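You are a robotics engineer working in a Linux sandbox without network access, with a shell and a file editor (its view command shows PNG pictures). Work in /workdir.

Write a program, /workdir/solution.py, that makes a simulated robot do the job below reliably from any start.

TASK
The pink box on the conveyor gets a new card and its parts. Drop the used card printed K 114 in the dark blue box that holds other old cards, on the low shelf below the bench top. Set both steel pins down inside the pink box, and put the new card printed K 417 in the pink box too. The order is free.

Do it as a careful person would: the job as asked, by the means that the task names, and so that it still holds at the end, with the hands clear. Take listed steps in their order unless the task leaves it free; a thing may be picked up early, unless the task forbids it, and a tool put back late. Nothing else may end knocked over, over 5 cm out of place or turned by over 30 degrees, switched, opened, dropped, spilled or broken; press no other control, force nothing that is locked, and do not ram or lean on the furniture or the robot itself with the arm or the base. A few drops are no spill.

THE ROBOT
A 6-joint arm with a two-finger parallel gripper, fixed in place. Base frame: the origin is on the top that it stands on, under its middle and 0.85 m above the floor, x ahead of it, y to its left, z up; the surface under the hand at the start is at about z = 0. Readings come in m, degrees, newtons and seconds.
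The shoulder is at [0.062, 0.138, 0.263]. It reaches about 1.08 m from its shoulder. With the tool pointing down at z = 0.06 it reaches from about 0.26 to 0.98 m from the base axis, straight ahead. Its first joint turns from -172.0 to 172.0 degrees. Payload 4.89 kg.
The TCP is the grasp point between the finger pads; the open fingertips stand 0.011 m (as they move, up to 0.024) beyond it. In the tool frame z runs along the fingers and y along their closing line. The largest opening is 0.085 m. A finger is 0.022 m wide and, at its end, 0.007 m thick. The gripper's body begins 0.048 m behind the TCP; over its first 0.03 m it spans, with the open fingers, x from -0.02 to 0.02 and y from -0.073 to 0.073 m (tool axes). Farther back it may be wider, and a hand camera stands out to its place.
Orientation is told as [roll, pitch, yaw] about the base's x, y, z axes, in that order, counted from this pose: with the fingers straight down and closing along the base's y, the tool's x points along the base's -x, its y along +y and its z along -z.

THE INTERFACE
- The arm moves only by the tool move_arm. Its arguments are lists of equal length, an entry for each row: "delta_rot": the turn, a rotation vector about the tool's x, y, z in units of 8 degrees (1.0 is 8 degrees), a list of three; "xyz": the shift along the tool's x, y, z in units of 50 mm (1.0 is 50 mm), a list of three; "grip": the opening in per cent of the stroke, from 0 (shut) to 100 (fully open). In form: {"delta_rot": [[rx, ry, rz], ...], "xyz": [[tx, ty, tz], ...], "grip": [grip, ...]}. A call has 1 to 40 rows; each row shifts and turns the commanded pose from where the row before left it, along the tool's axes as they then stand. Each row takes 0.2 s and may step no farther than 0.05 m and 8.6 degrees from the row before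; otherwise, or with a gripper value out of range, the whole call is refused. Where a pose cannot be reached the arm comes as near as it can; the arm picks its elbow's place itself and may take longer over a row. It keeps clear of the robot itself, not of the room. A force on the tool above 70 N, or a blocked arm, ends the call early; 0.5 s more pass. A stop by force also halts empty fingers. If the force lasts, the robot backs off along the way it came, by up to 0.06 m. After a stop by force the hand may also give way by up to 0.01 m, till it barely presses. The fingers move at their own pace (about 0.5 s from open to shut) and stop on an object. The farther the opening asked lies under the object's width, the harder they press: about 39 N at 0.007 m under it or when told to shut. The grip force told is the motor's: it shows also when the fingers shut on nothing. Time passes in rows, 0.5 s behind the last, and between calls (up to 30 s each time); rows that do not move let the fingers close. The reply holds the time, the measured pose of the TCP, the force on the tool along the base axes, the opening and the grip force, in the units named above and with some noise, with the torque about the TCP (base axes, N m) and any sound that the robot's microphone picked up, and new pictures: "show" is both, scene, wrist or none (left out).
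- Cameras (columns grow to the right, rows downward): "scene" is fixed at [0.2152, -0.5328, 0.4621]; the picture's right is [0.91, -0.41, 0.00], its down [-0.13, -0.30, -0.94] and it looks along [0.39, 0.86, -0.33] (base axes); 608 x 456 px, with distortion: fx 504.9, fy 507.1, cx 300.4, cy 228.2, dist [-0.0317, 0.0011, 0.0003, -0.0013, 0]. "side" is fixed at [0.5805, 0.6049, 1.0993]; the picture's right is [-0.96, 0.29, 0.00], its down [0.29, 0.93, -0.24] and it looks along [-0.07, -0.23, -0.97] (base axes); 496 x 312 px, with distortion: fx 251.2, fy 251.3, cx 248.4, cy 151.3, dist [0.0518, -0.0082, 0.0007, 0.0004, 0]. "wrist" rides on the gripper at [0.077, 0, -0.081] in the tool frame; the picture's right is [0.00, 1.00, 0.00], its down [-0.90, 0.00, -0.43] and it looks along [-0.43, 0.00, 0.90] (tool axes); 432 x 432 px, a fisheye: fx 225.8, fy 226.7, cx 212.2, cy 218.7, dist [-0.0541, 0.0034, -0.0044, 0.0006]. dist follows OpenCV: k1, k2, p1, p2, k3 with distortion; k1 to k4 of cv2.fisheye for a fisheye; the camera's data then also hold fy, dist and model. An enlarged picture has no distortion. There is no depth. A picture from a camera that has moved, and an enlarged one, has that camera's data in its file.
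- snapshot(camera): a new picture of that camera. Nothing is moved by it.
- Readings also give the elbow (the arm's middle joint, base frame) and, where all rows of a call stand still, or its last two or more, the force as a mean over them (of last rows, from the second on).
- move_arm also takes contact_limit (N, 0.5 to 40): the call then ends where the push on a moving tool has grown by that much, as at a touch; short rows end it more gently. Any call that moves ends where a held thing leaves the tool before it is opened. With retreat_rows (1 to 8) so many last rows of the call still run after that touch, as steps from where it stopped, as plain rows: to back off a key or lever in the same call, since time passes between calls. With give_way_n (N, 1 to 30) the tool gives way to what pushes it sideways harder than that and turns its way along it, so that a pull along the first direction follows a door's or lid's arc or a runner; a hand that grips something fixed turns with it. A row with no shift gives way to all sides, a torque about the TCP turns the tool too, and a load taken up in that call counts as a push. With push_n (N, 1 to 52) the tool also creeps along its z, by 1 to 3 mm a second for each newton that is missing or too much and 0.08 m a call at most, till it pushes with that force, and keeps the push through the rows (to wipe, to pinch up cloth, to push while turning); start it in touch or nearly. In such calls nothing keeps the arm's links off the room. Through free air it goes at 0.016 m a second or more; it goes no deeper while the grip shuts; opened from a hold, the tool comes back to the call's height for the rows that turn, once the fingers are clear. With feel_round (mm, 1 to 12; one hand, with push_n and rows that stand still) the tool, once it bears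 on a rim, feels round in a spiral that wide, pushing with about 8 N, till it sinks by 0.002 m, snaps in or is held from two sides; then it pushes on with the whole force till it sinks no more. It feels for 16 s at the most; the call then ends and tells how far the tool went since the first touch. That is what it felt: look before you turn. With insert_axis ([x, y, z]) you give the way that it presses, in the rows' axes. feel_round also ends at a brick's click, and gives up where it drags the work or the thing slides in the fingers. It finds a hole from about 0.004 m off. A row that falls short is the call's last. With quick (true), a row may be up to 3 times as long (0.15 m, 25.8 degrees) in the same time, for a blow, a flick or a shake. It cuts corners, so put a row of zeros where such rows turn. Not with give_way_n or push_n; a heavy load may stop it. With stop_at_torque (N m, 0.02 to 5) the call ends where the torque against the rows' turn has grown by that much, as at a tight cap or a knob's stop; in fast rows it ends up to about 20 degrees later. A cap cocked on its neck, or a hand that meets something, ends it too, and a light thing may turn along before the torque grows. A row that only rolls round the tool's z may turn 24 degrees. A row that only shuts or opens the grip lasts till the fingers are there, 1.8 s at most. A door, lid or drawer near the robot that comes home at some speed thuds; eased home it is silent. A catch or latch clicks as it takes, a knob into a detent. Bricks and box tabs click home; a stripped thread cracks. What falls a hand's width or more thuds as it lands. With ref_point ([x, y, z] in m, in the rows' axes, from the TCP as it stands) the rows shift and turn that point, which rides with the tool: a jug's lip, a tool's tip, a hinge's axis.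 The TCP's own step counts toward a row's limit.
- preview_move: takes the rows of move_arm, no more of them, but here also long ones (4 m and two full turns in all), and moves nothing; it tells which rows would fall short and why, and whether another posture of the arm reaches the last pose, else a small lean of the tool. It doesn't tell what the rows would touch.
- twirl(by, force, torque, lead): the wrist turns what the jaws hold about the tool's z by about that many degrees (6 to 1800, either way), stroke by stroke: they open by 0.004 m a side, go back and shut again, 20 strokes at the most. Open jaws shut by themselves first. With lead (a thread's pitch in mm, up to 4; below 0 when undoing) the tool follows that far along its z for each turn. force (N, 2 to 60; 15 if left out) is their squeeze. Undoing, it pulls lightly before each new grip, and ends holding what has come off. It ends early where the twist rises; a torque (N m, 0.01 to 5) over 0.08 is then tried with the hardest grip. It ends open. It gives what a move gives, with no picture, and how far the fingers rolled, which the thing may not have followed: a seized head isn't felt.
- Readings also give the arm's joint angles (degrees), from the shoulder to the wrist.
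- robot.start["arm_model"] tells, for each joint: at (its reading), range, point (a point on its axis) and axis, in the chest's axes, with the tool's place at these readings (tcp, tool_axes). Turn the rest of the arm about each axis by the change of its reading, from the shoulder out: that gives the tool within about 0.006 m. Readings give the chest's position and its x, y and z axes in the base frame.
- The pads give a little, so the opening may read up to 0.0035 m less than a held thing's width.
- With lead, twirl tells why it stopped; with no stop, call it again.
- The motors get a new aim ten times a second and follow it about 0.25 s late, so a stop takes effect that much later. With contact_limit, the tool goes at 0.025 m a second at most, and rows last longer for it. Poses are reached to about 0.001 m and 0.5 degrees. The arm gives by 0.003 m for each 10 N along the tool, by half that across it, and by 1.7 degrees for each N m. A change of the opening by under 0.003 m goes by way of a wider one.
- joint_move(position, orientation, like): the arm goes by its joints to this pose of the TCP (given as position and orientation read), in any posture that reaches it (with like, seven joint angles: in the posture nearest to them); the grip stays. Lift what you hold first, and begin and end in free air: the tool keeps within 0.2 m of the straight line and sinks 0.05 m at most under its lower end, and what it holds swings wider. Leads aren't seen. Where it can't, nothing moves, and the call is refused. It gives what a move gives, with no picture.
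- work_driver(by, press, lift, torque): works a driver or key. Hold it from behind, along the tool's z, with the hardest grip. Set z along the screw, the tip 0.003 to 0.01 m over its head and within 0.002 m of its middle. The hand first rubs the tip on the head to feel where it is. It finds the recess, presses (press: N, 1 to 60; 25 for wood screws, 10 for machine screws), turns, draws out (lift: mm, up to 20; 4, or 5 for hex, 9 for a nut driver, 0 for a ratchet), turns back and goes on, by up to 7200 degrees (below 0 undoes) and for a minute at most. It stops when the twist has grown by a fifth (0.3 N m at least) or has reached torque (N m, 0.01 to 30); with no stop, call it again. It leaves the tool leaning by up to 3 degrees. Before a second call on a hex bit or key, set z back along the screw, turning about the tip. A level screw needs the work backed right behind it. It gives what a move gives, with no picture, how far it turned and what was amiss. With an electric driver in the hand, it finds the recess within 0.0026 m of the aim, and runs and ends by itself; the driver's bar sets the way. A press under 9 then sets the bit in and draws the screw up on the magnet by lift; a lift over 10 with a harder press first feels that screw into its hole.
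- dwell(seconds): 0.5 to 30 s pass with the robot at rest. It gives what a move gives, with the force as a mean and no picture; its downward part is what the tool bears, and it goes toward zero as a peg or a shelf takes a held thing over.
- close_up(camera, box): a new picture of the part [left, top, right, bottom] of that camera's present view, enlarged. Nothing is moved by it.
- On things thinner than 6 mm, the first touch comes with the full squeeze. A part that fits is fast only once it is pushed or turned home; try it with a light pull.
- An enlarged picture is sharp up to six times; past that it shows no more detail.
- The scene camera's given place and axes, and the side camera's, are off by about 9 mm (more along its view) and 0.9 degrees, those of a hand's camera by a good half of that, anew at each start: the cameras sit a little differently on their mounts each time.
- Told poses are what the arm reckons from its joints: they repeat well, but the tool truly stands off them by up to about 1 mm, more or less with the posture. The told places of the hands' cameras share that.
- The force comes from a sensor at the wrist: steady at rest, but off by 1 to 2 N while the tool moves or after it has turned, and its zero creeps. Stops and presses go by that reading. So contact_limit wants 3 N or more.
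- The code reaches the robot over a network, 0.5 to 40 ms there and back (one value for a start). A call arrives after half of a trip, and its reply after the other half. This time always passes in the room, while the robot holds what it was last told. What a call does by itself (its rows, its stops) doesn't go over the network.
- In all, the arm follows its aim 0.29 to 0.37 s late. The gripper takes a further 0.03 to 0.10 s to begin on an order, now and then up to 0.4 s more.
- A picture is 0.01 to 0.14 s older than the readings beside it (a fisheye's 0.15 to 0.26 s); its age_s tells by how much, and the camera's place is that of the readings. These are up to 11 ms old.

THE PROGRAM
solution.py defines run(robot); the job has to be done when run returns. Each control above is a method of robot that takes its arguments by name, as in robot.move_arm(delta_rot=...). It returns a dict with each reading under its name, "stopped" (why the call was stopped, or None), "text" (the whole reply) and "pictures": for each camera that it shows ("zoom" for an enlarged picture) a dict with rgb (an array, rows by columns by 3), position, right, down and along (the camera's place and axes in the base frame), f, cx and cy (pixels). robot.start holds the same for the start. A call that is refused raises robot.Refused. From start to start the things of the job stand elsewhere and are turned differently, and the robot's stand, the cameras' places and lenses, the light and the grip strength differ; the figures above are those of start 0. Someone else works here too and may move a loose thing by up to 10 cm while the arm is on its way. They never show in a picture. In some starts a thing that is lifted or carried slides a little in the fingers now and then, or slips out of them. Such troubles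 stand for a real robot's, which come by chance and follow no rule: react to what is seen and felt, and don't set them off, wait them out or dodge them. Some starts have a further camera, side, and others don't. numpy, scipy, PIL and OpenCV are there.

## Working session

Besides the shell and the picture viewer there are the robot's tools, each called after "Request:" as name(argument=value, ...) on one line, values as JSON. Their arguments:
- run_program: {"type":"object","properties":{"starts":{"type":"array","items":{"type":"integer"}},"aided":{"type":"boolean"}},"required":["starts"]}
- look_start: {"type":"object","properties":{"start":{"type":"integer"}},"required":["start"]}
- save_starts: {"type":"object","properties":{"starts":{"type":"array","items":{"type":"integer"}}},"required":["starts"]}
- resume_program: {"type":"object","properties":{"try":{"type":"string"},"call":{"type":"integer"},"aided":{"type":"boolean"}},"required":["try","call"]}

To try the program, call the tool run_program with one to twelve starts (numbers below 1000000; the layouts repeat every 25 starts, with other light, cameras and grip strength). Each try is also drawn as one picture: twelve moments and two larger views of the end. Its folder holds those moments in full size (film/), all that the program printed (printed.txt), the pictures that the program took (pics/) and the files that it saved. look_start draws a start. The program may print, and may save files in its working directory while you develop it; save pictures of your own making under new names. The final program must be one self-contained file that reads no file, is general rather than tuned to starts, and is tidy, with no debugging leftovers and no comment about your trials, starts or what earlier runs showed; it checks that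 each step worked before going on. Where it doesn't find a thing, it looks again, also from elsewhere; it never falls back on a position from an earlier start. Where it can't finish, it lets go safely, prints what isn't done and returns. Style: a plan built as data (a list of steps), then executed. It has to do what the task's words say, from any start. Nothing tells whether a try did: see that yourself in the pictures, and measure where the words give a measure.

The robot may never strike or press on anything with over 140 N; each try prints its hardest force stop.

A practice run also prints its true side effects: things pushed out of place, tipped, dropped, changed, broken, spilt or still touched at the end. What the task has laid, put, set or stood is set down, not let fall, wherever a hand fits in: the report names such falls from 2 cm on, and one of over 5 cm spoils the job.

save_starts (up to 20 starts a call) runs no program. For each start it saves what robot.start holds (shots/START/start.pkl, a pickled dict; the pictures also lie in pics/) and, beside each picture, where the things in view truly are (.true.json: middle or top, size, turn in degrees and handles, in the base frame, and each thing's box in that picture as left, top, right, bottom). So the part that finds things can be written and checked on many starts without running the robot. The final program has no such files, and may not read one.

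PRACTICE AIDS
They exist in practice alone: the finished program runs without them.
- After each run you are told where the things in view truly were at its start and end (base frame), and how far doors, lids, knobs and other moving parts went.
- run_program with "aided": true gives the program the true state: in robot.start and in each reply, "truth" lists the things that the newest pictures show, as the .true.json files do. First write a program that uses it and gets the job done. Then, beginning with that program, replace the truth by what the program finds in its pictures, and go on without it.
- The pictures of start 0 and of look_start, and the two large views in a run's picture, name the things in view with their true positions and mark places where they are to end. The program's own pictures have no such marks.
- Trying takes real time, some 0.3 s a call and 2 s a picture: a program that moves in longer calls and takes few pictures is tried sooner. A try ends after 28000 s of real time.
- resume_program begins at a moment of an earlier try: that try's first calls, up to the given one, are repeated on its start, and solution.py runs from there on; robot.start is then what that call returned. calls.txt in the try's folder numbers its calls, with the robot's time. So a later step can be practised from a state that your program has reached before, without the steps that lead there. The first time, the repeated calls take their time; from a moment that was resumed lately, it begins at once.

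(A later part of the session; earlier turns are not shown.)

```bash
cd /workdir && wc dev/main.py && sed -n 1,420p dev/main.py
```

```text
 1157  6760 57657 dev/main.py
"""Give the pink box on the conveyor its new card and its two steel pins, and drop the used card with the old ones.

Things are found with the wrist camera, whose mount is first calibrated on the cards. A card is taken by its long
edges, so that it arches between the fingers. A pose is [x, y, z, roll, pitch, yaw] in the base frame (m, degrees).
"""
from collections import namedtuple
from contextlib import suppress
from itertools import chain, product

import cv2
import numpy as np
from scipy import ndimage
from scipy.optimize import least_squares
from scipy.spatial.transform import Rotation

USED_CARD, NEW_CARD = "K 114", "K 417"

# Sizes of the things, and heights of their rims and floors over the bench top.
CARD = np.array([0.210, 0.074])
PINK, PINK_INSIDE, PINK_RIM = np.array([0.297, 0.396]), np.array([0.260, 0.345]), 0.148
DARK, DARK_INSIDE, DARK_RIM = np.array([0.297, 0.198]), np.array([0.250, 0.165]), -0.149
TRAY, TRAY_RIM = np.array([0.170, 0.120]), 0.035
BIN = np.array([0.160, 0.240])
FLOOR, BOX_DEPTH = 0.004, 0.144
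PIN_LENGTH, SHAFT, FLANGE, FLANGE_LENGTH = 0.046, 0.020, 0.030, 0.004
PIN_LOW = FLOOR + FLANGE_LENGTH

# The card's form as blocks of print (x from, x to, y from, y to, darkness), and the strokes of its lettering.
CARD_PRINT = [(-0.099, -0.044, 0.017, 0.027, 0.6), (-0.025, 0.019, 0.017, 0.027, 0.5),
              (0.043, 0.093, 0.017, 0.027, 0.5), (-0.098, -0.025, -0.010, 0.007, 1.0),
              (0.048, 0.088, -0.010, 0.007, 1.0), (0.041, 0.094, -0.032, -0.017, 0.7),
              (-0.099, 0.024, -0.032, -0.016, 0.2)]
NUMBER_FIELD = np.array([0.068, -0.0015, 0.0])
GLYPHS = {"K": [[(0, 0), (0, 8)], [(3, 0), (0, 4.5)], [(1.2, 3.3), (3, 8)]],
          "1": [[(0, 1.2), (1.4, 0), (1.4, 8)]],
          "4": [[(2.4, 8), (2.4, 0), (0, 6), (3, 6)]],
          "7": [[(0, 0), (2.8, 0), (1, 8)]],
          " ": []}

# The furniture as boxes in the station's frame: origin under the pink box, x along the conveyor, y across it.
CONVEYOR_EDGE, BENCH_EDGE, GAP_ENDS = -0.26, -0.55, (-0.33, 0.36)
FURNITURE = {"conveyor": ((-2, CONVEYOR_EDGE, -0.07), (2, 0.3, 0.025)),
             "brackets under it": ((-2, CONVEYOR_EDGE + 0.016, -0.10), (2, 0.3, 0)),
             "its leg": ((0.24, CONVEYOR_EDGE + 0.005, -1), (0.30, -0.2, 0)),
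             "bench": ((-2, -0.8, -0.06), (2, BENCH_EDGE, 0)),
             "left wing and what stands on it": ((-2, BENCH_EDGE, -0.06), (GAP_ENDS[0], CONVEYOR_EDGE, 0.13)),
             "right wing and what stands on it": ((GAP_ENDS[1], BENCH_EDGE, -0.06), (2, CONVEYOR_EDGE, 0.13))}
RAIL = ((-2, CONVEYOR_EDGE, 0), (2, CONVEYOR_EDGE + 0.07, 0.025))
POST_HEIGHT = 0.39
OVER_POSTS, OVER_BOXES = 0.46, 0.24

# The robot.
TOOL_DOWN = np.diag([-1.0, 1.0, -1.0])
SHOULDER = np.array([0.06, 0.0, 0.263])
UPPER_ARM, FOREARM = 0.425, 0.392
BASE_PLATE = ((-0.2, -0.222, 0.05), (0.168, 0.14, 0.113))
HAND_CAMERA = np.array([0.077, 0.0, -0.081])
HAND_BALLS = np.array(
    [(x, y, -z, 0.01) for x in (-0.008, 0.008) for y in (-0.06, 0.06) for z in np.linspace(0.036, 0.08, 4)]
    + [(x, 0, -z, 0.02) for x in (-0.037, 0.079) for z in (0.093, 0.108)]
    + [(0, 0, -z, 0.041) for z in np.arange(0.115, 0.27, 0.025)])
OPEN, ROUND_CARD, ON_CARD, SHUT = 0.085, 0.080, 0.067, 0.0


class Trouble(Exception):
    """A step did not work out."""


class Lost(Trouble):
    """What the hand held has left it."""


class OutOfReach(Trouble):
    """The arm has no clear way to a pose."""


# ---------------------------------------------------------------- geometry

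def wrap(angle, period=360.0):
    return (angle + period / 2) % period - period / 2


def about_z(angle):
    return Rotation.from_euler("z", angle, degrees=True).as_matrix()


def tool_axes(poses):
    return Rotation.from_euler("xyz", np.asarray(poses, float)[..., 3:], degrees=True).as_matrix() @ TOOL_DOWN


def bearing(point):
    return np.degrees(np.arctan2(point[1] - SHOULDER[1], point[0] - SHOULDER[0]))


def outward(yaw, point, period=180.0):
    """Of the directions that equal yaw but for the period, the one that points most nearly away from the robot."""
    return bearing(point) + wrap(yaw - bearing(point), period)


def at_height(pose, z):
    return np.r_[pose[:2], z, pose[3:]]


def grid(half, step):
    """Level points round the origin, laid out like a picture taken from above."""
    nx, ny = np.round(np.broadcast_to(half, 2) / step).astype(int)
    x, y = np.meshgrid(np.arange(-nx, nx + 1) * step, np.arange(ny, -ny - 1, -1) * step)
    return np.stack([x, y, np.zeros_like(x)], -1)


def beyond(points, size):
    """How far points lie outside a centred rectangle (negative inside it)."""
    return (np.abs(points[..., :2]) - size / 2).max(-1)


class Frame:
    """A level frame: a place and a turn about z."""

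    def __init__(self, origin, yaw=0.0):
        self.origin, self.yaw, self.axes = np.array(origin, float), float(yaw), about_z(yaw)

    def out(self, points):
        return np.asarray(points, float) @ self.axes.T + self.origin

    def into(self, points):
        return (np.asarray(points, float) - self.origin) @ self.axes


class View:
    """A picture with its camera; mount is the wrist camera's error as a shift and a turn in the tool's axes."""

    def __init__(self, picture, pose=None, opening=None, mount=None):
        self.picture, self.pose, self.opening, self.rgb = picture, pose, opening, picture["rgb"]
        self.eye = np.array(picture["position"], float)
        self.axes = Rotation.from_matrix(np.column_stack([picture[k] for k in ("right", "down", "along")])).as_matrix()
        if mount is not None:
            self.eye += tool_axes(pose) @ mount[:3]
            self.axes = Rotation.from_rotvec(tool_axes(pose) @ mount[3:]).as_matrix() @ self.axes
        self.focal = np.array([picture["f"], picture.get("fy", picture["f"])])
        self.centre = np.array([picture["cx"], picture["cy"]])
        self.fisheye = picture.get("model") == "fisheye"
        self.dist = np.array(picture.get("dist", np.zeros(4)), float)

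    def remounted(self, mount):
        return View(self.picture, self.pose, self.opening, mount)

    def project(self, points, widest=1.0):
        local = (np.asarray(points, float) - self.eye) @ self.axes
        radius = np.hypot(local[..., 0], local[..., 1]) + 1e-12
        angle = np.minimum(np.arctan2(radius, local[..., 2]), 1.2)
        spread, terms = (angle, self.dist) if self.fisheye else (np.tan(angle), self.dist[:2])
        spread = spread * np.polyval(np.r_[terms[::-1], 1], spread ** 2)
        pixels = local[..., :2] * (spread / radius)[..., None] * self.focal + self.centre
        return np.where(angle[..., None] < widest, pixels, -1e3)

    def on_level(self, pixels, z):
        flat = (np.reshape(pixels, (-1, 1, 2)) - self.centre) / self.focal
        flat = (cv2.fisheye if self.fisheye else cv2).undistortPoints(flat, np.eye(3), self.dist)
        rays = np.c_[flat[:, 0], np.ones(len(flat))] @ self.axes.T
        return self.eye + rays * ((z - self.eye[2]) / rays[:, 2:])

    def sample(self, points):
        """The colours at a sheet of points, and which of the points are in the picture."""
        pixels = self.project(points).astype(np.float32)
        seen = ((pixels >= 0) & (pixels <= np.array(self.rgb.shape[1::-1]) - 1)).all(-1)
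        return cv2.remap(np.float32(self.rgb), pixels, None, cv2.INTER_LINEAR, borderMode=cv2.BORDER_REPLICATE), seen

    def past_hand(self, points, load=()):
        """Which points are not hidden by the hand or by what it holds."""
        tool = tool_axes(self.pose)
        eye, rays = (self.eye - self.pose[:3]) @ tool, (points - self.eye) @ tool
        x, y = np.moveaxis(eye[:2] - rays[..., :2] * eye[2] / np.maximum(rays[..., 2:], 1e-3), -1, 0)
        hidden = (x < -0.04) | ((x < 0.028) & (np.abs(np.abs(y) - self.opening / 2 - 0.014) < 0.026))
        if len(load):
            hidden |= (x < max(load[:, 0].max(), 0.035) + 0.005) & (np.abs(y) < load[:, 1].max() + 0.004)
        return ~hidden


# ---------------------------------------------------------------- finding boxes, posts and pins

def colour_mask(rgb, hue_from, hue_to, saturation):
    hsv = cv2.cvtColor(cv2.GaussianBlur(np.float32(rgb), (0, 0), 1.0) / 255, cv2.COLOR_RGB2HSV)
    in_hue = (hsv[..., 0] - hue_from) % 360 < (hue_to - hue_from) % 360
    return in_hue & (hsv[..., 1] > saturation) & (hsv[..., 2] > 0.12)


def is_pink(rgb):
    return colour_mask(rgb, 285, 352, 0.3)


def is_red(rgb):
    return colour_mask(rgb, 342, 16, 0.35)


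def is_yellow(rgb):
    return colour_mask(rgb, 30, 70, 0.45)


def is_dark_blue(rgb):
    rgb = cv2.GaussianBlur(rgb, (0, 0), 1.0)
    blueness = (rgb[..., 2] - rgb[..., :2].mean(-1)) / (rgb.mean(-1) + 6)
    return blueness - np.percentile(blueness, 35) > 0.22


def redness(rgb):
    return np.clip((rgb[..., 0] - rgb[..., 1]) / (rgb[..., 0] + rgb[..., 1] + 20), 0, 0.25)


def turned(template, yaw):
    middle = (len(template) - 1) / 2
    return cv2.warpAffine(np.float32(template), cv2.getRotationMatrix2D((middle, middle), float(yaw), 1), template.shape)


def correlate(image, template):
    return cv2.filter2D(np.float32(image), -1, template, borderType=cv2.BORDER_CONSTANT)


def blobs(mask, least):
    """The connected parts of a mask that have at least so many pixels, largest first."""
    labels, count = ndimage.label(mask)
    sizes = np.bincount(labels.ravel())
    return [labels == k for k in sorted(range(1, count + 1), key=lambda k: -sizes[k]) if sizes[k] >= least]


def pink_hints(view):
    """Rough places within the arm's range where a picture shows much pink."""
    for blob in blobs(is_pink(view.rgb), 150)[:1]:
        place = view.on_level(np.argwhere(blob).mean(0)[::-1], PINK_RIM / 2)[0]
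        if 0.3 < np.linalg.norm(place[:2]) < 1.4 and abs(bearing(place)) < 130:
            yield place


def match_box(view, is_colour, size, points, visible):
    """The coloured rim of this size that best fits a sheet of points: the share of it that is seen, and its frame."""
    rgb, seen = view.sample(points)
    field = np.where(is_colour(rgb), 1, -1) * (seen & visible)
    distance = beyond(grid(np.hypot(*size) / 2 + 0.03, points[0, 1, 0] - points[0, 0, 0]), size)
    rim, surround = np.abs(distance + 0.011) < 0.011, np.abs(distance - 0.011) < 0.011
    best = (-1.0, None)
    for yaw in range(0, 180, 2):
        score = (correlate(field, turned(rim, yaw)) - correlate(field > 0, turned(surround, yaw))) / rim.sum()
        if score.max() > best[0]:
            best = (score.max(), Frame(points.reshape(-1, 3)[score.argmax()], yaw))
    return best


def spot_posts(view, station):
    """Boxes round the places on the bench over which everything is yellow."""
    local = grid((1.0, 0.28), 0.005) + [0, CONVEYOR_EDGE - 0.28, 0]
    yellow = other = 0
    for z in np.linspace(0.02, 0.22, 6):
        points = station.out(local + [0, 0, z])
        rgb, seen = view.sample(points)
        seen &= view.past_hand(points)
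        yellow, other = yellow + (seen & is_yellow(rgb)), other + (seen & ~is_yellow(rgb))
    return [(station, local[blob].min(0), local[blob].max(0) + [0, 0, POST_HEIGHT])
            for blob in blobs((yellow >= 4) & (other == 0), 20)]


Pin = namedtuple("Pin", "middle heading likeness")


def count_near(pin, others):
    return sum(np.linalg.norm((pin.middle - other.middle)[:2]) < 0.015 for other in others)


def pin_shapes():
    """What a pin shows from above: its heading (None if upright) and its edges, as complex points and normals."""
    across = np.linspace(-0.92, 0.92, 14)
    arc = np.sqrt(1 - across ** 2) + 1j * across
    ring = np.exp(2j * np.pi * np.arange(30) / 30)
    yield None, [(FLOOR + PIN_LENGTH, ring * (SHAFT / 2 - 0.001), ring), (PIN_LOW, ring * FLANGE / 2, ring)]
    for tilt in np.radians([42, 52, 62, 78, 98, 110, 122]):
        half, squash = np.sin(tilt) * PIN_LENGTH / 2, abs(np.cos(tilt))
        oval, normals = squash * arc.real + 1j * across, arc.real + 1j * squash * across
        inner = half - oval * (SHAFT / 2 - 0.001) if tilt < 1.2 else FLANGE_LENGTH - half + oval * FLANGE / 2
        edges = [(points, normals) for points in (half + oval * (SHAFT / 2 - 0.0005), -half - oval * FLANGE / 2, inner)]
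        edges += [(half * np.linspace(-0.4, 0.9, 14) + side * SHAFT / 2, np.full(14, side)) for side in (-1j, 1j)]
        for heading in range(0, 360, 6):
            turn = np.exp(1j * np.radians(heading))
            yield heading, [(PIN_LOW, turn * points, turn * normals) for points, normals in edges]


def edge_agreement(view, points, directions):
    """For each of so many directions, how plainly an edge faces that way at each point (from -1 to 1)."""
    rgb, seen = view.sample(points)
    down, right = np.gradient(cv2.GaussianBlur(np.log(rgb + 20), (0, 0), 1.2), axis=(0, 1))
    doubled = (right - 1j * down) ** 2
    strength = np.abs(doubled).sum(-1)
    field = seen * doubled.sum(-1) / (strength + 0.3 * cv2.GaussianBlur(strength, (0, 0), 5) + 0.001)
    return [np.float32((field * np.exp(-2j * np.pi * k / directions)).real) for k in range(directions)]


def spot_pins(view, place, half, least=0.3, step=0.0006, directions=30):
    """The upright or lying pins within a rectangle round a place, best first."""
    pad = round(0.032 / step)
    sheet = place.out(grid(half + pad * step, step)) * [1, 1, 0]
    fields = {z: edge_agreement(view, sheet + [0, 0, z], directions) for z in (PIN_LOW, FLOOR + PIN_LENGTH)}
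    middles = sheet[pad:-pad, pad:-pad]
    rows, columns, _ = middles.shape
    best, headings = np.zeros((rows, columns), np.float32), np.full((rows, columns), None)
    for heading, edges in pin_shapes():
        fits = np.zeros((len(edges), rows, columns), np.float32)
        for fit, (z, points, normals) in zip(fits, edges):
            cells = np.c_[pad - points.imag / step, pad + points.real / step, np.angle(normals) / np.pi * directions]
            for i, j, k in np.round(cells).astype(int):
                fit += fields[z][k % directions][i:i + rows, j:j + columns]
            fit /= len(points)
        score = (fits.mean(0) + fits.min(0)) / 2 - 0.08 * (heading is None)
        headings[score > best], best = heading, np.maximum(score, best)
    peaks = (best == ndimage.maximum_filter(best, round(0.04 / step))) & (best > least)
    pins = [Pin(middle + [0, 0, FLOOR + PIN_LENGTH / 2], None, likeness) if heading is None
            else Pin(middle + [0, 0, PIN_LOW], place.yaw + heading, likeness)
            for middle, heading, likeness in zip(middles[peaks], headings[peaks], best[peaks])]
    return sorted(pins, key=lambda pin: -pin.likeness)


# ---------------------------------------------------------------- finding and reading cards

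Outline = namedtuple("Outline", "frame view pixels good")


def card_template(step):
    """How dark a card and its surround look from afar, and the area that this covers."""
    points = grid(0.12, step / 4)
    x, y = points[..., 0], points[..., 1]
    ink = np.float32(beyond(points, CARD) > 0)
    for x0, x1, y0, y1, darkness in CARD_PRINT:
        ink[(x > x0) & (x < x1) & (y > y0) & (y < y1)] = darkness
    return cv2.GaussianBlur(ink, (0, 0), 3.2)[::4, ::4], (beyond(points, CARD) < 0.007)[::4, ::4]


def spot_cards(view, centre, half, levels, yaws=range(0, 360, 5), least=0.5, step=0.004):
    """Rough frames of what looks like a card, best first; the size at which the print appears gives the height."""
    ink, area = card_template(step)
    found = []
    for z in levels:
        points = grid(half, step / 4) + np.r_[centre[:2], z]
        rgb, seen = view.sample(points)
        grey = cv2.GaussianBlur(rgb.mean(-1), (0, 0), 2.5)[::4, ::4]
        paper = cv2.dilate(grey, cv2.getStructuringElement(cv2.MORPH_ELLIPSE, (7, 7)))
        dark = np.minimum(1 - grey / (paper + 1), 0.35) * seen[::4, ::4]
        scores = []
        for yaw in yaws:
            template, weight = turned(ink, yaw), turned(area, yaw)
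            weight /= weight.sum()
            template -= (template * weight).sum()
            spread = correlate(dark ** 2, weight) - correlate(dark, weight) ** 2 + 0.002
            scores.append(correlate(dark, template * weight) / np.sqrt(spread * (template ** 2 * weight).sum()))
        best, turn = np.max(scores, 0), np.argmax(scores, 0)
        for i, j in np.argwhere((best == ndimage.maximum_filter(best, 15)) & (best > least)):
            found.append((best[i, j], Frame(points[4 * i, 4 * j], yaws[turn[i, j]])))
    cards = []
    for _, card in sorted(found, key=lambda entry: -entry[0]):
        pixel = view.project(card.origin)
        if all(beyond(other.into(view.on_level(pixel, other.origin[2])[0]), 1.4 * CARD) > 0 for other in cards):
            cards.append(card)
    return cards


def edge_points(size):
    """Points along the sides of a centred rectangle, and the outward normal at each."""
    along = np.linspace(-0.42, 0.42, 24)[:, None]
    normals = np.array([[1.0, 0, 0], [0, 1, 0], [-1, 0, 0], [0, -1, 0]])
    points = np.concatenate([n / 2 + along * [-n[1], n[0], 0] for n in normals]) * np.r_[size, 0]
    return points, np.repeat(normals, len(along), 0)


def edge_errors(view, pixels, frame, size):
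    points, normals = edge_points(size)
    return ((frame.into(view.on_level(pixels, frame.origin[2])) - points) * normals).sum(1)


def trace(view, frame, size, prepare, reaches, step):
    """Draw a level rectangle of known size onto the edges near it, searching less far at each round."""
    points, normals = edge_points(size)
    each = np.arange(len(points))
    for reach in reaches:
        sheet = grid(size / 2 + reach + 0.004, step)
        rgb, seen = view.sample(frame.out(sheet))
        offsets = np.arange(-reach, reach + step / 4, step / 4)
        probes = points[:, None] + normals[:, None] * offsets[:, None]
        cells = np.float32((probes - sheet[0, 0])[..., :2] * [1, -1] / step)
        profiles = np.atleast_3d(cv2.remap(cv2.GaussianBlur(prepare(rgb), (0, 0), 1.2), cells, None, cv2.INTER_CUBIC))
        slope = np.linalg.norm(ndimage.gaussian_filter1d(profiles, 2, axis=1, order=1), axis=2)
        edge = (slope * (1 - 0.6 * (offsets / reach) ** 2) * (1 - 0.3 * offsets / reach)).argmax(1)
        good = cv2.remap(np.uint8(seen), cells, None, cv2.INTER_NEAREST).all(1)
        good &= slope[each, edge] > 0.15 * np.percentile(slope[each, edge], 75)
        pixels = np.where(good[:, None], view.project(frame.out(probes[each, edge])), view.centre)
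        guess = np.r_[frame.origin, frame.yaw]

        def errors(x):
            return np.r_[edge_errors(view, pixels, Frame(x[:3], x[3]), size)[good], (x - guess) * [0.01, 0.01, 0.01, 1e-5]]

        fit = least_squares(errors, guess, loss="cauchy", f_scale=reach / 5, x_scale=[1, 1, 1, 500]).x
        frame = Frame(fit[:3], fit[3])
    return Outline(frame, view, pixels, good & (np.abs(edge_errors(view, pixels, frame, size)) < 2 * step))


def without_print(rgb):
    return cv2.morphologyEx(np.sqrt(rgb), cv2.MORPH_CLOSE, np.ones((9, 9)))


def lettering(text):
    image, x = np.zeros((120, 300), np.uint8), 2.0
    for letter in text:
        strokes = [np.array(stroke) + [x, 2] for stroke in GLYPHS[letter]]
        cv2.polylines(image, [np.int32(stroke * 10) for stroke in strokes], False, 1, 14)
        x = max([stroke[:, 0].max() for stroke in strokes], default=x) + 1.9
    return image


def signature(ink):
    x, y, width, height = cv2.boundingRect(ink)
    small = cv2.resize(np.float32(ink[y:y + height, x:x + width]), (72, 32), interpolation=cv2.INTER_AREA)
    return cv2.GaussianBlur(small, (0, 0), 1.2).ravel()


def read_number(view, card):
    """Which of the job's two numbers is printed on a card, or None."""
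```

```bash
cd /workdir && sed -n 420,800p dev/main.py
```

```text
    """Which of the job's two numbers is printed on a card, or None."""
    rgb, seen = view.sample(card.out(grid((0.027, 0.0105), 0.0003) + NUMBER_FIELD))
    grey = cv2.GaussianBlur(rgb.mean(-1), (0, 0), 1)
    ink = cv2.morphologyEx(np.uint8(grey < np.percentile(grey, [5, 80]).mean()), cv2.MORPH_OPEN, np.ones((5, 3)))
    _, labels, stats, _ = cv2.connectedComponentsWithStats(ink)
    ink &= stats[labels, cv2.CC_STAT_HEIGHT] > len(ink) / 2
    if not seen.all() or not ink.any():
        return None
    likeness, number = max((np.corrcoef(signature(ink), signature(lettering(text)))[0, 1], text)
                           for text in (USED_CARD, NEW_CARD))
    return number if likeness > 0.72 else None


def read_cards(view, centre):
    """The exact outlines of the job's cards near a point, by their numbers."""
    cards = {}
    for rough in spot_cards(view, centre, 0.22, centre[2] + np.array([-0.025, 0, 0.025])):
        closer = spot_cards(view, rough.origin, 0.14, rough.origin[2] + np.linspace(-0.02, 0.02, 9),
                            rough.yaw + np.array([-2, 0, 2]), least=0.6)
        for card in [c for c in closer if np.linalg.norm((c.origin - rough.origin)[:2]) < 0.04][:1]:
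            outline = trace(view, card, CARD, without_print, (0.006, 0.003, 0.0015), 0.0005)
            number = read_number(view, outline.frame)
            if number and outline.good.mean() > 0.7:
                cards.setdefault(number, outline)
    return cards


def fit_mount(sightings):
    """The camera mount with which the cards' outlines, seen from several poses, agree; and the error that is left."""
    first = {number: outline.frame for cards in sightings for number, outline in cards.items()}
    guess = np.concatenate([np.zeros(6)] + [np.r_[frame.origin, frame.yaw] for frame in first.values()])

    def errors(x):
        frames = {number: Frame(row[:3], row[3]) for number, row in zip(first, x[6:].reshape(-1, 4))}
        return 1000 * np.concatenate([0.1 * x[:6]] + [
            edge_errors(outline.view.remounted(x[:6]), outline.pixels, frames[number], CARD)[outline.good]
            for cards in sightings for number, outline in cards.items()])

    fit = least_squares(errors, guess, loss="soft_l1", f_scale=0.5)
    return fit.x[:6], np.sqrt(np.mean(fit.fun ** 2)) / 1000


# ---------------------------------------------------------------- planning moves

WORST_DROP = 0.045
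NO_LOAD = np.zeros((0, 3))
PIN_LOAD = np.array([(x, y, 0.04) for x in (-0.012, 0.012) for y in (-0.012, 0.012)])


def card_load(lead):
    """Points of an arched card in the tool's frame; its middle lies lead ahead of the fingers, away from the camera."""
    return np.array([(x - lead, y, z) for x in np.linspace(-CARD[0] / 2, CARD[0] / 2, 7)
                     for y, z in ((-0.036, 0.009), (0, -0.009), (0.036, 0.009))])


def carried(poses, points):
    return poses[:, None, :3] + points @ tool_axes(poses).transpose(0, 2, 1)


def posture(poses):
    """The first joint's angle and the places of the two inner wrist joints at each pose."""
    along = tool_axes(poses)[:, :, 2]
    centre = poses[:, :3] - 0.242 * along
    x, y, _ = (centre - SHOULDER).T
    swing = np.arctan2(y, x) - np.arcsin(np.minimum(1, 0.134 / np.hypot(x, y)))
    across = np.c_[-np.sin(swing), np.cos(swing), 0 * swing]
    back = np.cross(across, along)
    middle = centre + 0.1 * back / np.linalg.norm(back, axis=1, keepdims=True)
    return np.degrees(swing), middle - 0.127 * across, middle


def unwound(pose):
    """The pose with its yaw counted as the last joint has to turn for it."""
    swing = posture(pose[None])[0][0]
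    return np.r_[pose[:5], swing + wrap(pose[5] - swing)]


def arm_slack(poses):
    """How far the arm is from being stretched out, folded onto itself or leaning its elbow back on its stand."""
    swing, wrist, _ = posture(poses)
    span = np.linalg.norm(wrist - SHOULDER, axis=1)
    bend = np.clip((UPPER_ARM ** 2 + span ** 2 - FOREARM ** 2) / (2 * UPPER_ARM * span), -1, 1)
    lean = np.degrees(np.arccos((wrist[:, 2] - SHOULDER[2]) / span) - np.arccos(bend))
    return np.min([span - 0.173, 0.805 - span, np.where((swing > 5) & (swing < 110), (lean + 12) * 0.007, 1)], axis=0)


def finger_balls(opening):
    """The fingers as balls (x, y, z, radius) in the tool's frame; they reach farther as they shut."""
    tip = 0.011 + 0.013 * np.sqrt(1 - (opening / OPEN) ** 2)
    return np.array([(x, side * (opening / 2 + y), tip - z, r) for x in (-0.006, 0.006) for side in (-1, 1)
                     for y, z, r in ((0.007, 0.009, 0.007), (0.002, 0.004, 0.005), (0.007, 0.028, 0.007))])


def walls(frame, outside, inside, depth):
    """The four walls under a rim, as obstacles."""
    return [(Frame(frame.origin, frame.yaw + 90 * k), (inside[k % 2] / 2, -outside[1 - k % 2] / 2, -depth),
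             (outside[k % 2] / 2, outside[1 - k % 2] / 2, 0)) for k in range(4)]


def clearance(poses, obstacles, load, opening=ROUND_CARD, margin=0.01):
    """The least distance of hand, load and wrist from the obstacles at each pose, less a margin."""
    hand = np.r_[finger_balls(opening), HAND_BALLS]
    _, inner, middle = posture(poses)
    wrist = np.stack([inner, (inner + middle) / 2, middle + 0.15 * (middle - inner)], 1)
    centres = np.concatenate([carried(poses, np.r_[hand[:, :3], load]), wrist], 1)
    radii = np.r_[hand[:, 3] + margin, np.full(len(load), 0.006), 0.066, 0.055, 0.055]
    least = np.full(len(poses), np.inf)
    for frame, low, high in obstacles:
        local = frame.into(centres)
        gaps = np.maximum(local - high, low - local)
        distance = np.linalg.norm(np.maximum(gaps, 0), axis=-1) + np.minimum(gaps.max(-1), 0)
        least = np.minimum(least, (distance - radii).min(1))
    return least


def leeway(poses, obstacles, load):
    return np.minimum(arm_slack(poses), clearance(poses, obstacles, load))


def ways_across(start, goal, height, obstacles, load, pitfalls):
    """Ways up to a height, round the robot and down to a goal: short, clear and not over pitfalls, best first."""
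    share = np.linspace(0, 1, 25)
    level = np.linspace(*[at_height(pose, max(pose[2], height)) for pose in (start, goal)], len(share))
    radius = np.linspace(*[np.linalg.norm(pose[:2] - SHOULDER[:2]) for pose in (start, goal)], len(share))
    angle = np.radians(np.linspace(bearing(start), bearing(goal), len(share)))
    ways = []
    for bulge in np.arange(-40, 21) * 0.01:
        way = level.copy()
        way[:, :2] = SHOULDER[:2] + (radius + bulge * np.sin(np.pi * share))[:, None] * np.c_[np.cos(angle), np.sin(angle)]
        clear = clearance(way, obstacles, load).min()
        if clear > 0 and arm_slack(way[1:-1]).min() > 0:
            steps = np.linalg.norm(np.diff(way[:, :3], axis=0), axis=1)
            risky = sum(beyond(frame.into(way[1:, :3]), size) < 0 for frame, size in pitfalls)
            ways.append(((steps * (1 + 3 * risky)).sum() + 50 * max(0.03 - clear, 0), np.vstack([way, goal])))
    return [way for _, way in sorted(ways, key=lambda entry: entry[0])]


def drop_cost(poses, dark, load):
    """How badly a card let go at each pose would miss the dark box's opening."""
    card = dark.into(carried(poses, load))
    excess = np.maximum(np.abs(card[..., :2]) - (DARK_INSIDE / 2 - [0.02, 0.025]), 0)
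    middle = card.mean(1)
    askew = np.maximum(np.abs(wrap(poses[:, 5] - dark.yaw, 180)) - 15, 0)
    return (np.sqrt((excess ** 2).sum(2).mean(1)) + 0.03 * np.linalg.norm(middle[:, :2], axis=1)
            + 0.02 * np.abs(middle[:, 2] - 0.02) + 4e-6 * (2 * poses[:, 3] ** 2 + poses[:, 4] ** 2) + 1e-4 * askew)


def drop_poses(station, dark, obstacles, load, rng):
    """Clear poses from which the card falls into the dark box, best first, found by narrowing random search."""
    obstacles = obstacles + [(station, (-2, CONVEYOR_EDGE, 0), (2, 0.3, 1))]
    x, y, z = station.into(dark.origin)
    found = []
    for flip in (0, 180):
        for rise, freedom in ((0.028, 0.25), (0.07, 1.0)):
            mean = np.r_[station.out([x, min(y, CONVEYOR_EDGE - 0.08), z + rise]), 0, 0, dark.yaw + flip]
            spread = np.diag([0.025, 0.015, 0.025 * freedom, 15 * freedom, 15 * freedom, 15]) ** 2
            for stage in range(16):
                poses = rng.multivariate_normal(mean, spread, 300)
                poses[:, 3:5] = np.clip(poses[:, 3:5], -28, 28)
                room = leeway(poses, obstacles, load)
                cost = drop_cost(poses, dark, load) + np.maximum(0.001 - room, 0) * (0.5 + 0.25 * stage)
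                best = np.argsort(cost)[:40]
                spread = 0.3 * spread + 0.7 * (poses[best] - mean).T @ (poses[best] - mean) / len(best)
                mean = poses[best].mean(0)
            if room[best[0]] > 0 and cost[best[0]] < WORST_DROP:
                found.append((cost[best[0]], unwound(poses[best[0]])))
    return [pose for _, pose in sorted(found, key=lambda entry: entry[0])]


def ways_into_gap(station, dark, obstacles, load, rng, count=500):
    """Ways (top, entry, drop) down between bench and conveyor and then sideways over the dark box."""
    for drop in drop_poses(station, dark, obstacles, load, rng):
        drops = np.tile(drop, (count, 1))
        entry = drops.copy()
        entry[:, :3] += np.c_[rng.normal(0, 0.12, count) * rng.random(count), rng.uniform(-0.14, 0, count),
                              rng.uniform(-0.05, 0.05, count).clip(0)] @ station.axes.T
        entry[:, 3:5] *= rng.uniform(0.2, 1.2, (count, 1))
        entry[:, 5] += rng.normal(0, 15, count)
        top = entry.copy()
        top[:, :2] += rng.normal(0, 0.05, (count, 2)) * rng.random((count, 1))
        top[:, 2] = OVER_BOXES
        top[:, 3:5] *= rng.random((count, 1))
        paths = np.concatenate([np.linspace(drops, entry, 9, axis=1), np.linspace(entry, top, 15, axis=1)], 1)
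        room = leeway(paths.reshape(-1, 6), obstacles, load).reshape(count, -1)
        detour = np.linalg.norm((entry - drop) * [1, 1, 1, 0.002, 0.002, 0.002], axis=1)
        merit = np.minimum(room, 0.02).mean(1) + 5 * np.minimum(room.min(1), 0) - 0.02 * detour
        for k in np.argsort(-merit)[:3]:
            if room[k].min() > -0.002:
                yield top[k], entry[k], drop


# ---------------------------------------------------------------- the arm

class Arm:
    """The robot's controls in terms of base-frame poses; it notices when a held thing is gone."""

    def __init__(self, robot):
        self.robot, self.reading = robot, robot.start
        self.grip, self.load, self.mount, self.losses = OPEN, NO_LOAD, np.zeros(6), []
        self.first_view = self.view_of(robot.start["pictures"]["wrist"])

    @property
    def pose(self):
        roll, pitch, yaw = self.reading["orientation"]
        joints = self.reading["joint angles"]
        wound = joints[0] - joints[-1]
        return np.r_[self.reading["position"], roll, pitch, wound + wrap(yaw - wound)]

    def rows(self, way, step, turn):
        """Rows that lead through the poses, starting and ending gently."""
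        poses = np.vstack([self.pose, *way])
        legs = np.diff(poses, axis=0)
        effort = np.maximum(np.linalg.norm(legs[:, :3], axis=1) / step, np.abs(legs[:, 3:]).sum(1) / turn)
        marks = np.r_[0, np.cumsum(effort + 1e-6)]
        count = int(np.ceil(marks[-1]))
        pace = np.convolve(np.ones(count), np.ones(3 if count > 2 else 1))
        stops = np.r_[0, np.cumsum(pace)] / pace.sum() * marks[-1]
        poses = np.column_stack([np.interp(stops, marks, column) for column in poses.T])
        axes = Rotation.from_matrix(tool_axes(poses))
        shifts = axes[:-1].inv().apply(np.diff(poses[:, :3], axis=0)) / 0.05
        return np.c_[shifts, (axes[:-1].inv() * axes[1:]).as_rotvec(degrees=True) / 8]

    def orders(self, rows):
        return {"xyz": rows[:, :3].tolist(), "delta_rot": rows[:, 3:].tolist(),
                "grip": [min(100.0, 100 * self.grip / OPEN)] * len(rows)}

    def can_go(self, *way):
        coarseness = max(1.0, len(self.rows(way, 0.04, 10)) / 36)
        rows = self.rows(way, 0.04 * coarseness, 10 * coarseness)
        return "fall short" not in self.robot.preview_move(**self.orders(rows))["text"]

    def go(self, *way, feel=None):
        """Move through the poses. With feel (N) it goes slowly, ends at a touch and tells whether there was one."""
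        step, turn = (0.03, 6) if len(self.load) else (0.045, 8)
        options = {"contact_limit": feel} if feel else {}
        rows = np.r_[self.rows(way, step, turn), np.zeros((2, 6))]
        for first in range(0, len(rows), 40):
            self.reading = self.robot.move_arm(**self.orders(rows[first:first + 40]), **options)
            if self.reading["stopped"]:
                break
        self.check_load()
        stopped = self.reading["stopped"]
        if stopped and "left the tool" in stopped:
            nearest = np.linalg.norm(np.array(way)[:, :3] - self.pose[:3], axis=1).argmin()
            return self.go(*way[nearest:], feel=feel)
        if stopped and not feel:
            raise Trouble(f"the arm was {stopped}")
        if not stopped and np.linalg.norm(self.pose[:3] - way[-1][:3]) > 0.008:
            raise Trouble("the arm fell short of its aim")
        return bool(stopped)

    def set_grip(self, grip):
        self.grip = grip
        self.reading = self.robot.move_arm(**self.orders(np.zeros((3, 6))))

    def take(self, grip, load):
        self.set_grip(grip)
        self.load = load

    def let_go(self, slack=0.012):
        self.load = NO_LOAD
        self.set_grip((self.grip or self.reading["grip_width"]) + slack)

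    def check_load(self):
        if len(self.load) and (self.reading["grip_force"] < 1.0 or self.reading["grip_width"] < 0.008):
            self.load = NO_LOAD
            self.losses.append(self.pose[:3])
            raise Lost("the fingers are empty")

    def view_of(self, picture):
        return View(picture, self.pose, self.reading["grip_width"], self.mount)

    def look(self):
        return self.view_of(self.robot.snapshot(camera="wrist")["pictures"]["wrist"])

    def look_closely(self, points):
        """An enlarged picture of the part of the wrist camera's view that holds the points."""
        self.reading = self.robot.dwell(seconds=0.5)
        camera = self.first_view.remounted(self.mount)
        in_tool = (np.reshape(points, (-1, 3)) - self.pose[:3]) @ tool_axes(self.pose)
        rays = (carried(camera.pose[None], in_tool)[0] - camera.eye) @ camera.axes
        x, y, _ = (rays / np.maximum(rays[:, 2:], 0.01)).clip(-1.4, 1.4).T
        corners = np.array([(a, b, 1) for a in (x.min(), x.max()) for b in (y.min(), y.max())])
        pixels = camera.project(camera.eye + corners @ camera.axes.T, widest=np.pi)
        box = [int(edge) for edge in np.sort(pixels, axis=0)[1:3].ravel().clip(0, len(camera.rgb) - 1)]
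        return self.view_of(self.robot.close_up(camera="wrist", box=box)["pictures"]["zoom"])


# ---------------------------------------------------------------- the job

class Job:
    """What has been found so far, and the steps of the plan."""

    def __init__(self, robot):
        self.robot, self.arm = robot, Arm(robot)
        self.station = self.pink = self.dark = self.tray = None
        self.pink_view = self.bench_view = self.dark_view = None
        self.cards_at = self.taken_at = None
        self.cards, self.posts, self.pitfalls, self.pins_tried, self.pins_set = {}, [], [], [], []
        self.rng = np.random.default_rng(0)

    # Getting about

    def obstacles(self):
        boxes = [(Frame([0, 0, 0]), *BASE_PLATE)] + self.posts
        if self.station:
            boxes += [(self.station, *corners) for corners in FURNITURE.values()]
        return boxes + [(frame, np.r_[-size / 2, -BOX_DEPTH], np.r_[size / 2, 0])
                        for frame, size in ((self.pink, PINK), (self.dark, DARK)) if frame]

    def try_travel(self, goal, *onward):
        """Go to the goal, provided that it and the poses that are to follow it are in reach."""
        arm = self.arm
        height = OVER_BOXES if self.posts else OVER_POSTS
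        pitfalls = self.pitfalls if arm.load is PIN_LOAD else []
        for way in ways_across(arm.pose, goal, height, self.obstacles(), arm.load, pitfalls)[:9:4]:
            if arm.can_go(*way, *onward):
                arm.go(*way)
                return True
        return False

    def travel(self, goal, *onward):
        if not self.try_travel(goal, *onward):
            raise OutOfReach(f"no clear way to {goal[:3].round(2)}")

    def place_camera(self, eye, yaw, roll=0.0, pitch=0.0):
        """Bring the wrist camera to a point, or as near beside it as the arm can."""
        pose = np.r_[eye, roll, pitch, yaw]
        pose[:3] -= tool_axes(pose) @ HAND_CAMERA
        shifts = sorted(grid(0.24, 0.03).reshape(-1, 3), key=np.linalg.norm)
        poses = pose + np.c_[shifts, np.zeros((len(shifts), 3))]
        poses = poses[leeway(poses, self.obstacles(), self.arm.load) > 0.015]
        if not any(self.try_travel(unwound(pose)) for pose in poses[:12:3]):
            raise OutOfReach(f"the camera cannot be brought to {np.round(eye, 2)}")

    def look_down_on(self, frame, size, height):
        """An enlarged picture of a level rectangle from above it."""
        self.place_camera(frame.out([-0.02, 0, height]), frame.yaw)
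        return self.arm.look_closely(frame.out(edge_points(size)[0]))

    def view_over(self, point):
        self.place_camera(at_height(point, OVER_POSTS - HAND_CAMERA[2]), self.station.yaw)
        return self.arm.look()

    def bench_views(self):
        """Pictures from high over one part of the bench after another."""
        for x in (0.45, 0.7, 0.15, -0.45):
            with suppress(OutOfReach):
                yield self.view_over(self.station.out([x, BENCH_EDGE + 0.11, 0]))

    def withdraw(self):
        """Put back what the hand still holds, and lift the hand clear."""
        arm = self.arm
        if arm.pose[2] < OVER_BOXES - 0.01:
            arm.go(at_height(arm.pose, OVER_BOXES), feel=15)
        if len(arm.load):
            came_back = self.try_travel(at_height(self.taken_at, self.taken_at[2] + 0.03))
            arm.go(self.taken_at if came_back else at_height(arm.pose, 0.02), feel=4)
            arm.let_go()
            arm.go(at_height(arm.pose, OVER_BOXES))

    # The pink box

    def pink_in(self, view):
        points = grid(0.42, 0.003) + at_height(view.eye, PINK_RIM)
        share, box = match_box(view, is_pink, PINK, points, view.past_hand(points, self.arm.load))
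        return share, Frame(box.origin, outward(box.yaw + 90, box.origin) - 90)

    def anchor_station(self):
        box = trace(self.pink_view.remounted(self.arm.mount), self.pink, PINK, redness, (0.02, 0.008), 0.002).frame
        self.pink = Frame(at_height(box.origin, PINK_RIM), box.yaw)
        self.station = Frame(at_height(box.origin, 0), box.yaw)

    def find_pink_box(self):
        pictures = self.robot.start["pictures"]
        hints = [bearing(place) for camera in ("side", "wrist", "scene") if camera in pictures
                 for place in pink_hints(View(pictures[camera]))]
        for direction in hints + [0, 50, 100, -50, -100]:
            place, yaw = SHOULDER + 0.62 * about_z(direction)[:, 0], direction - 90
            for _ in range(3):
                self.place_camera(at_height(place, OVER_POSTS - HAND_CAMERA[2]), yaw)
```

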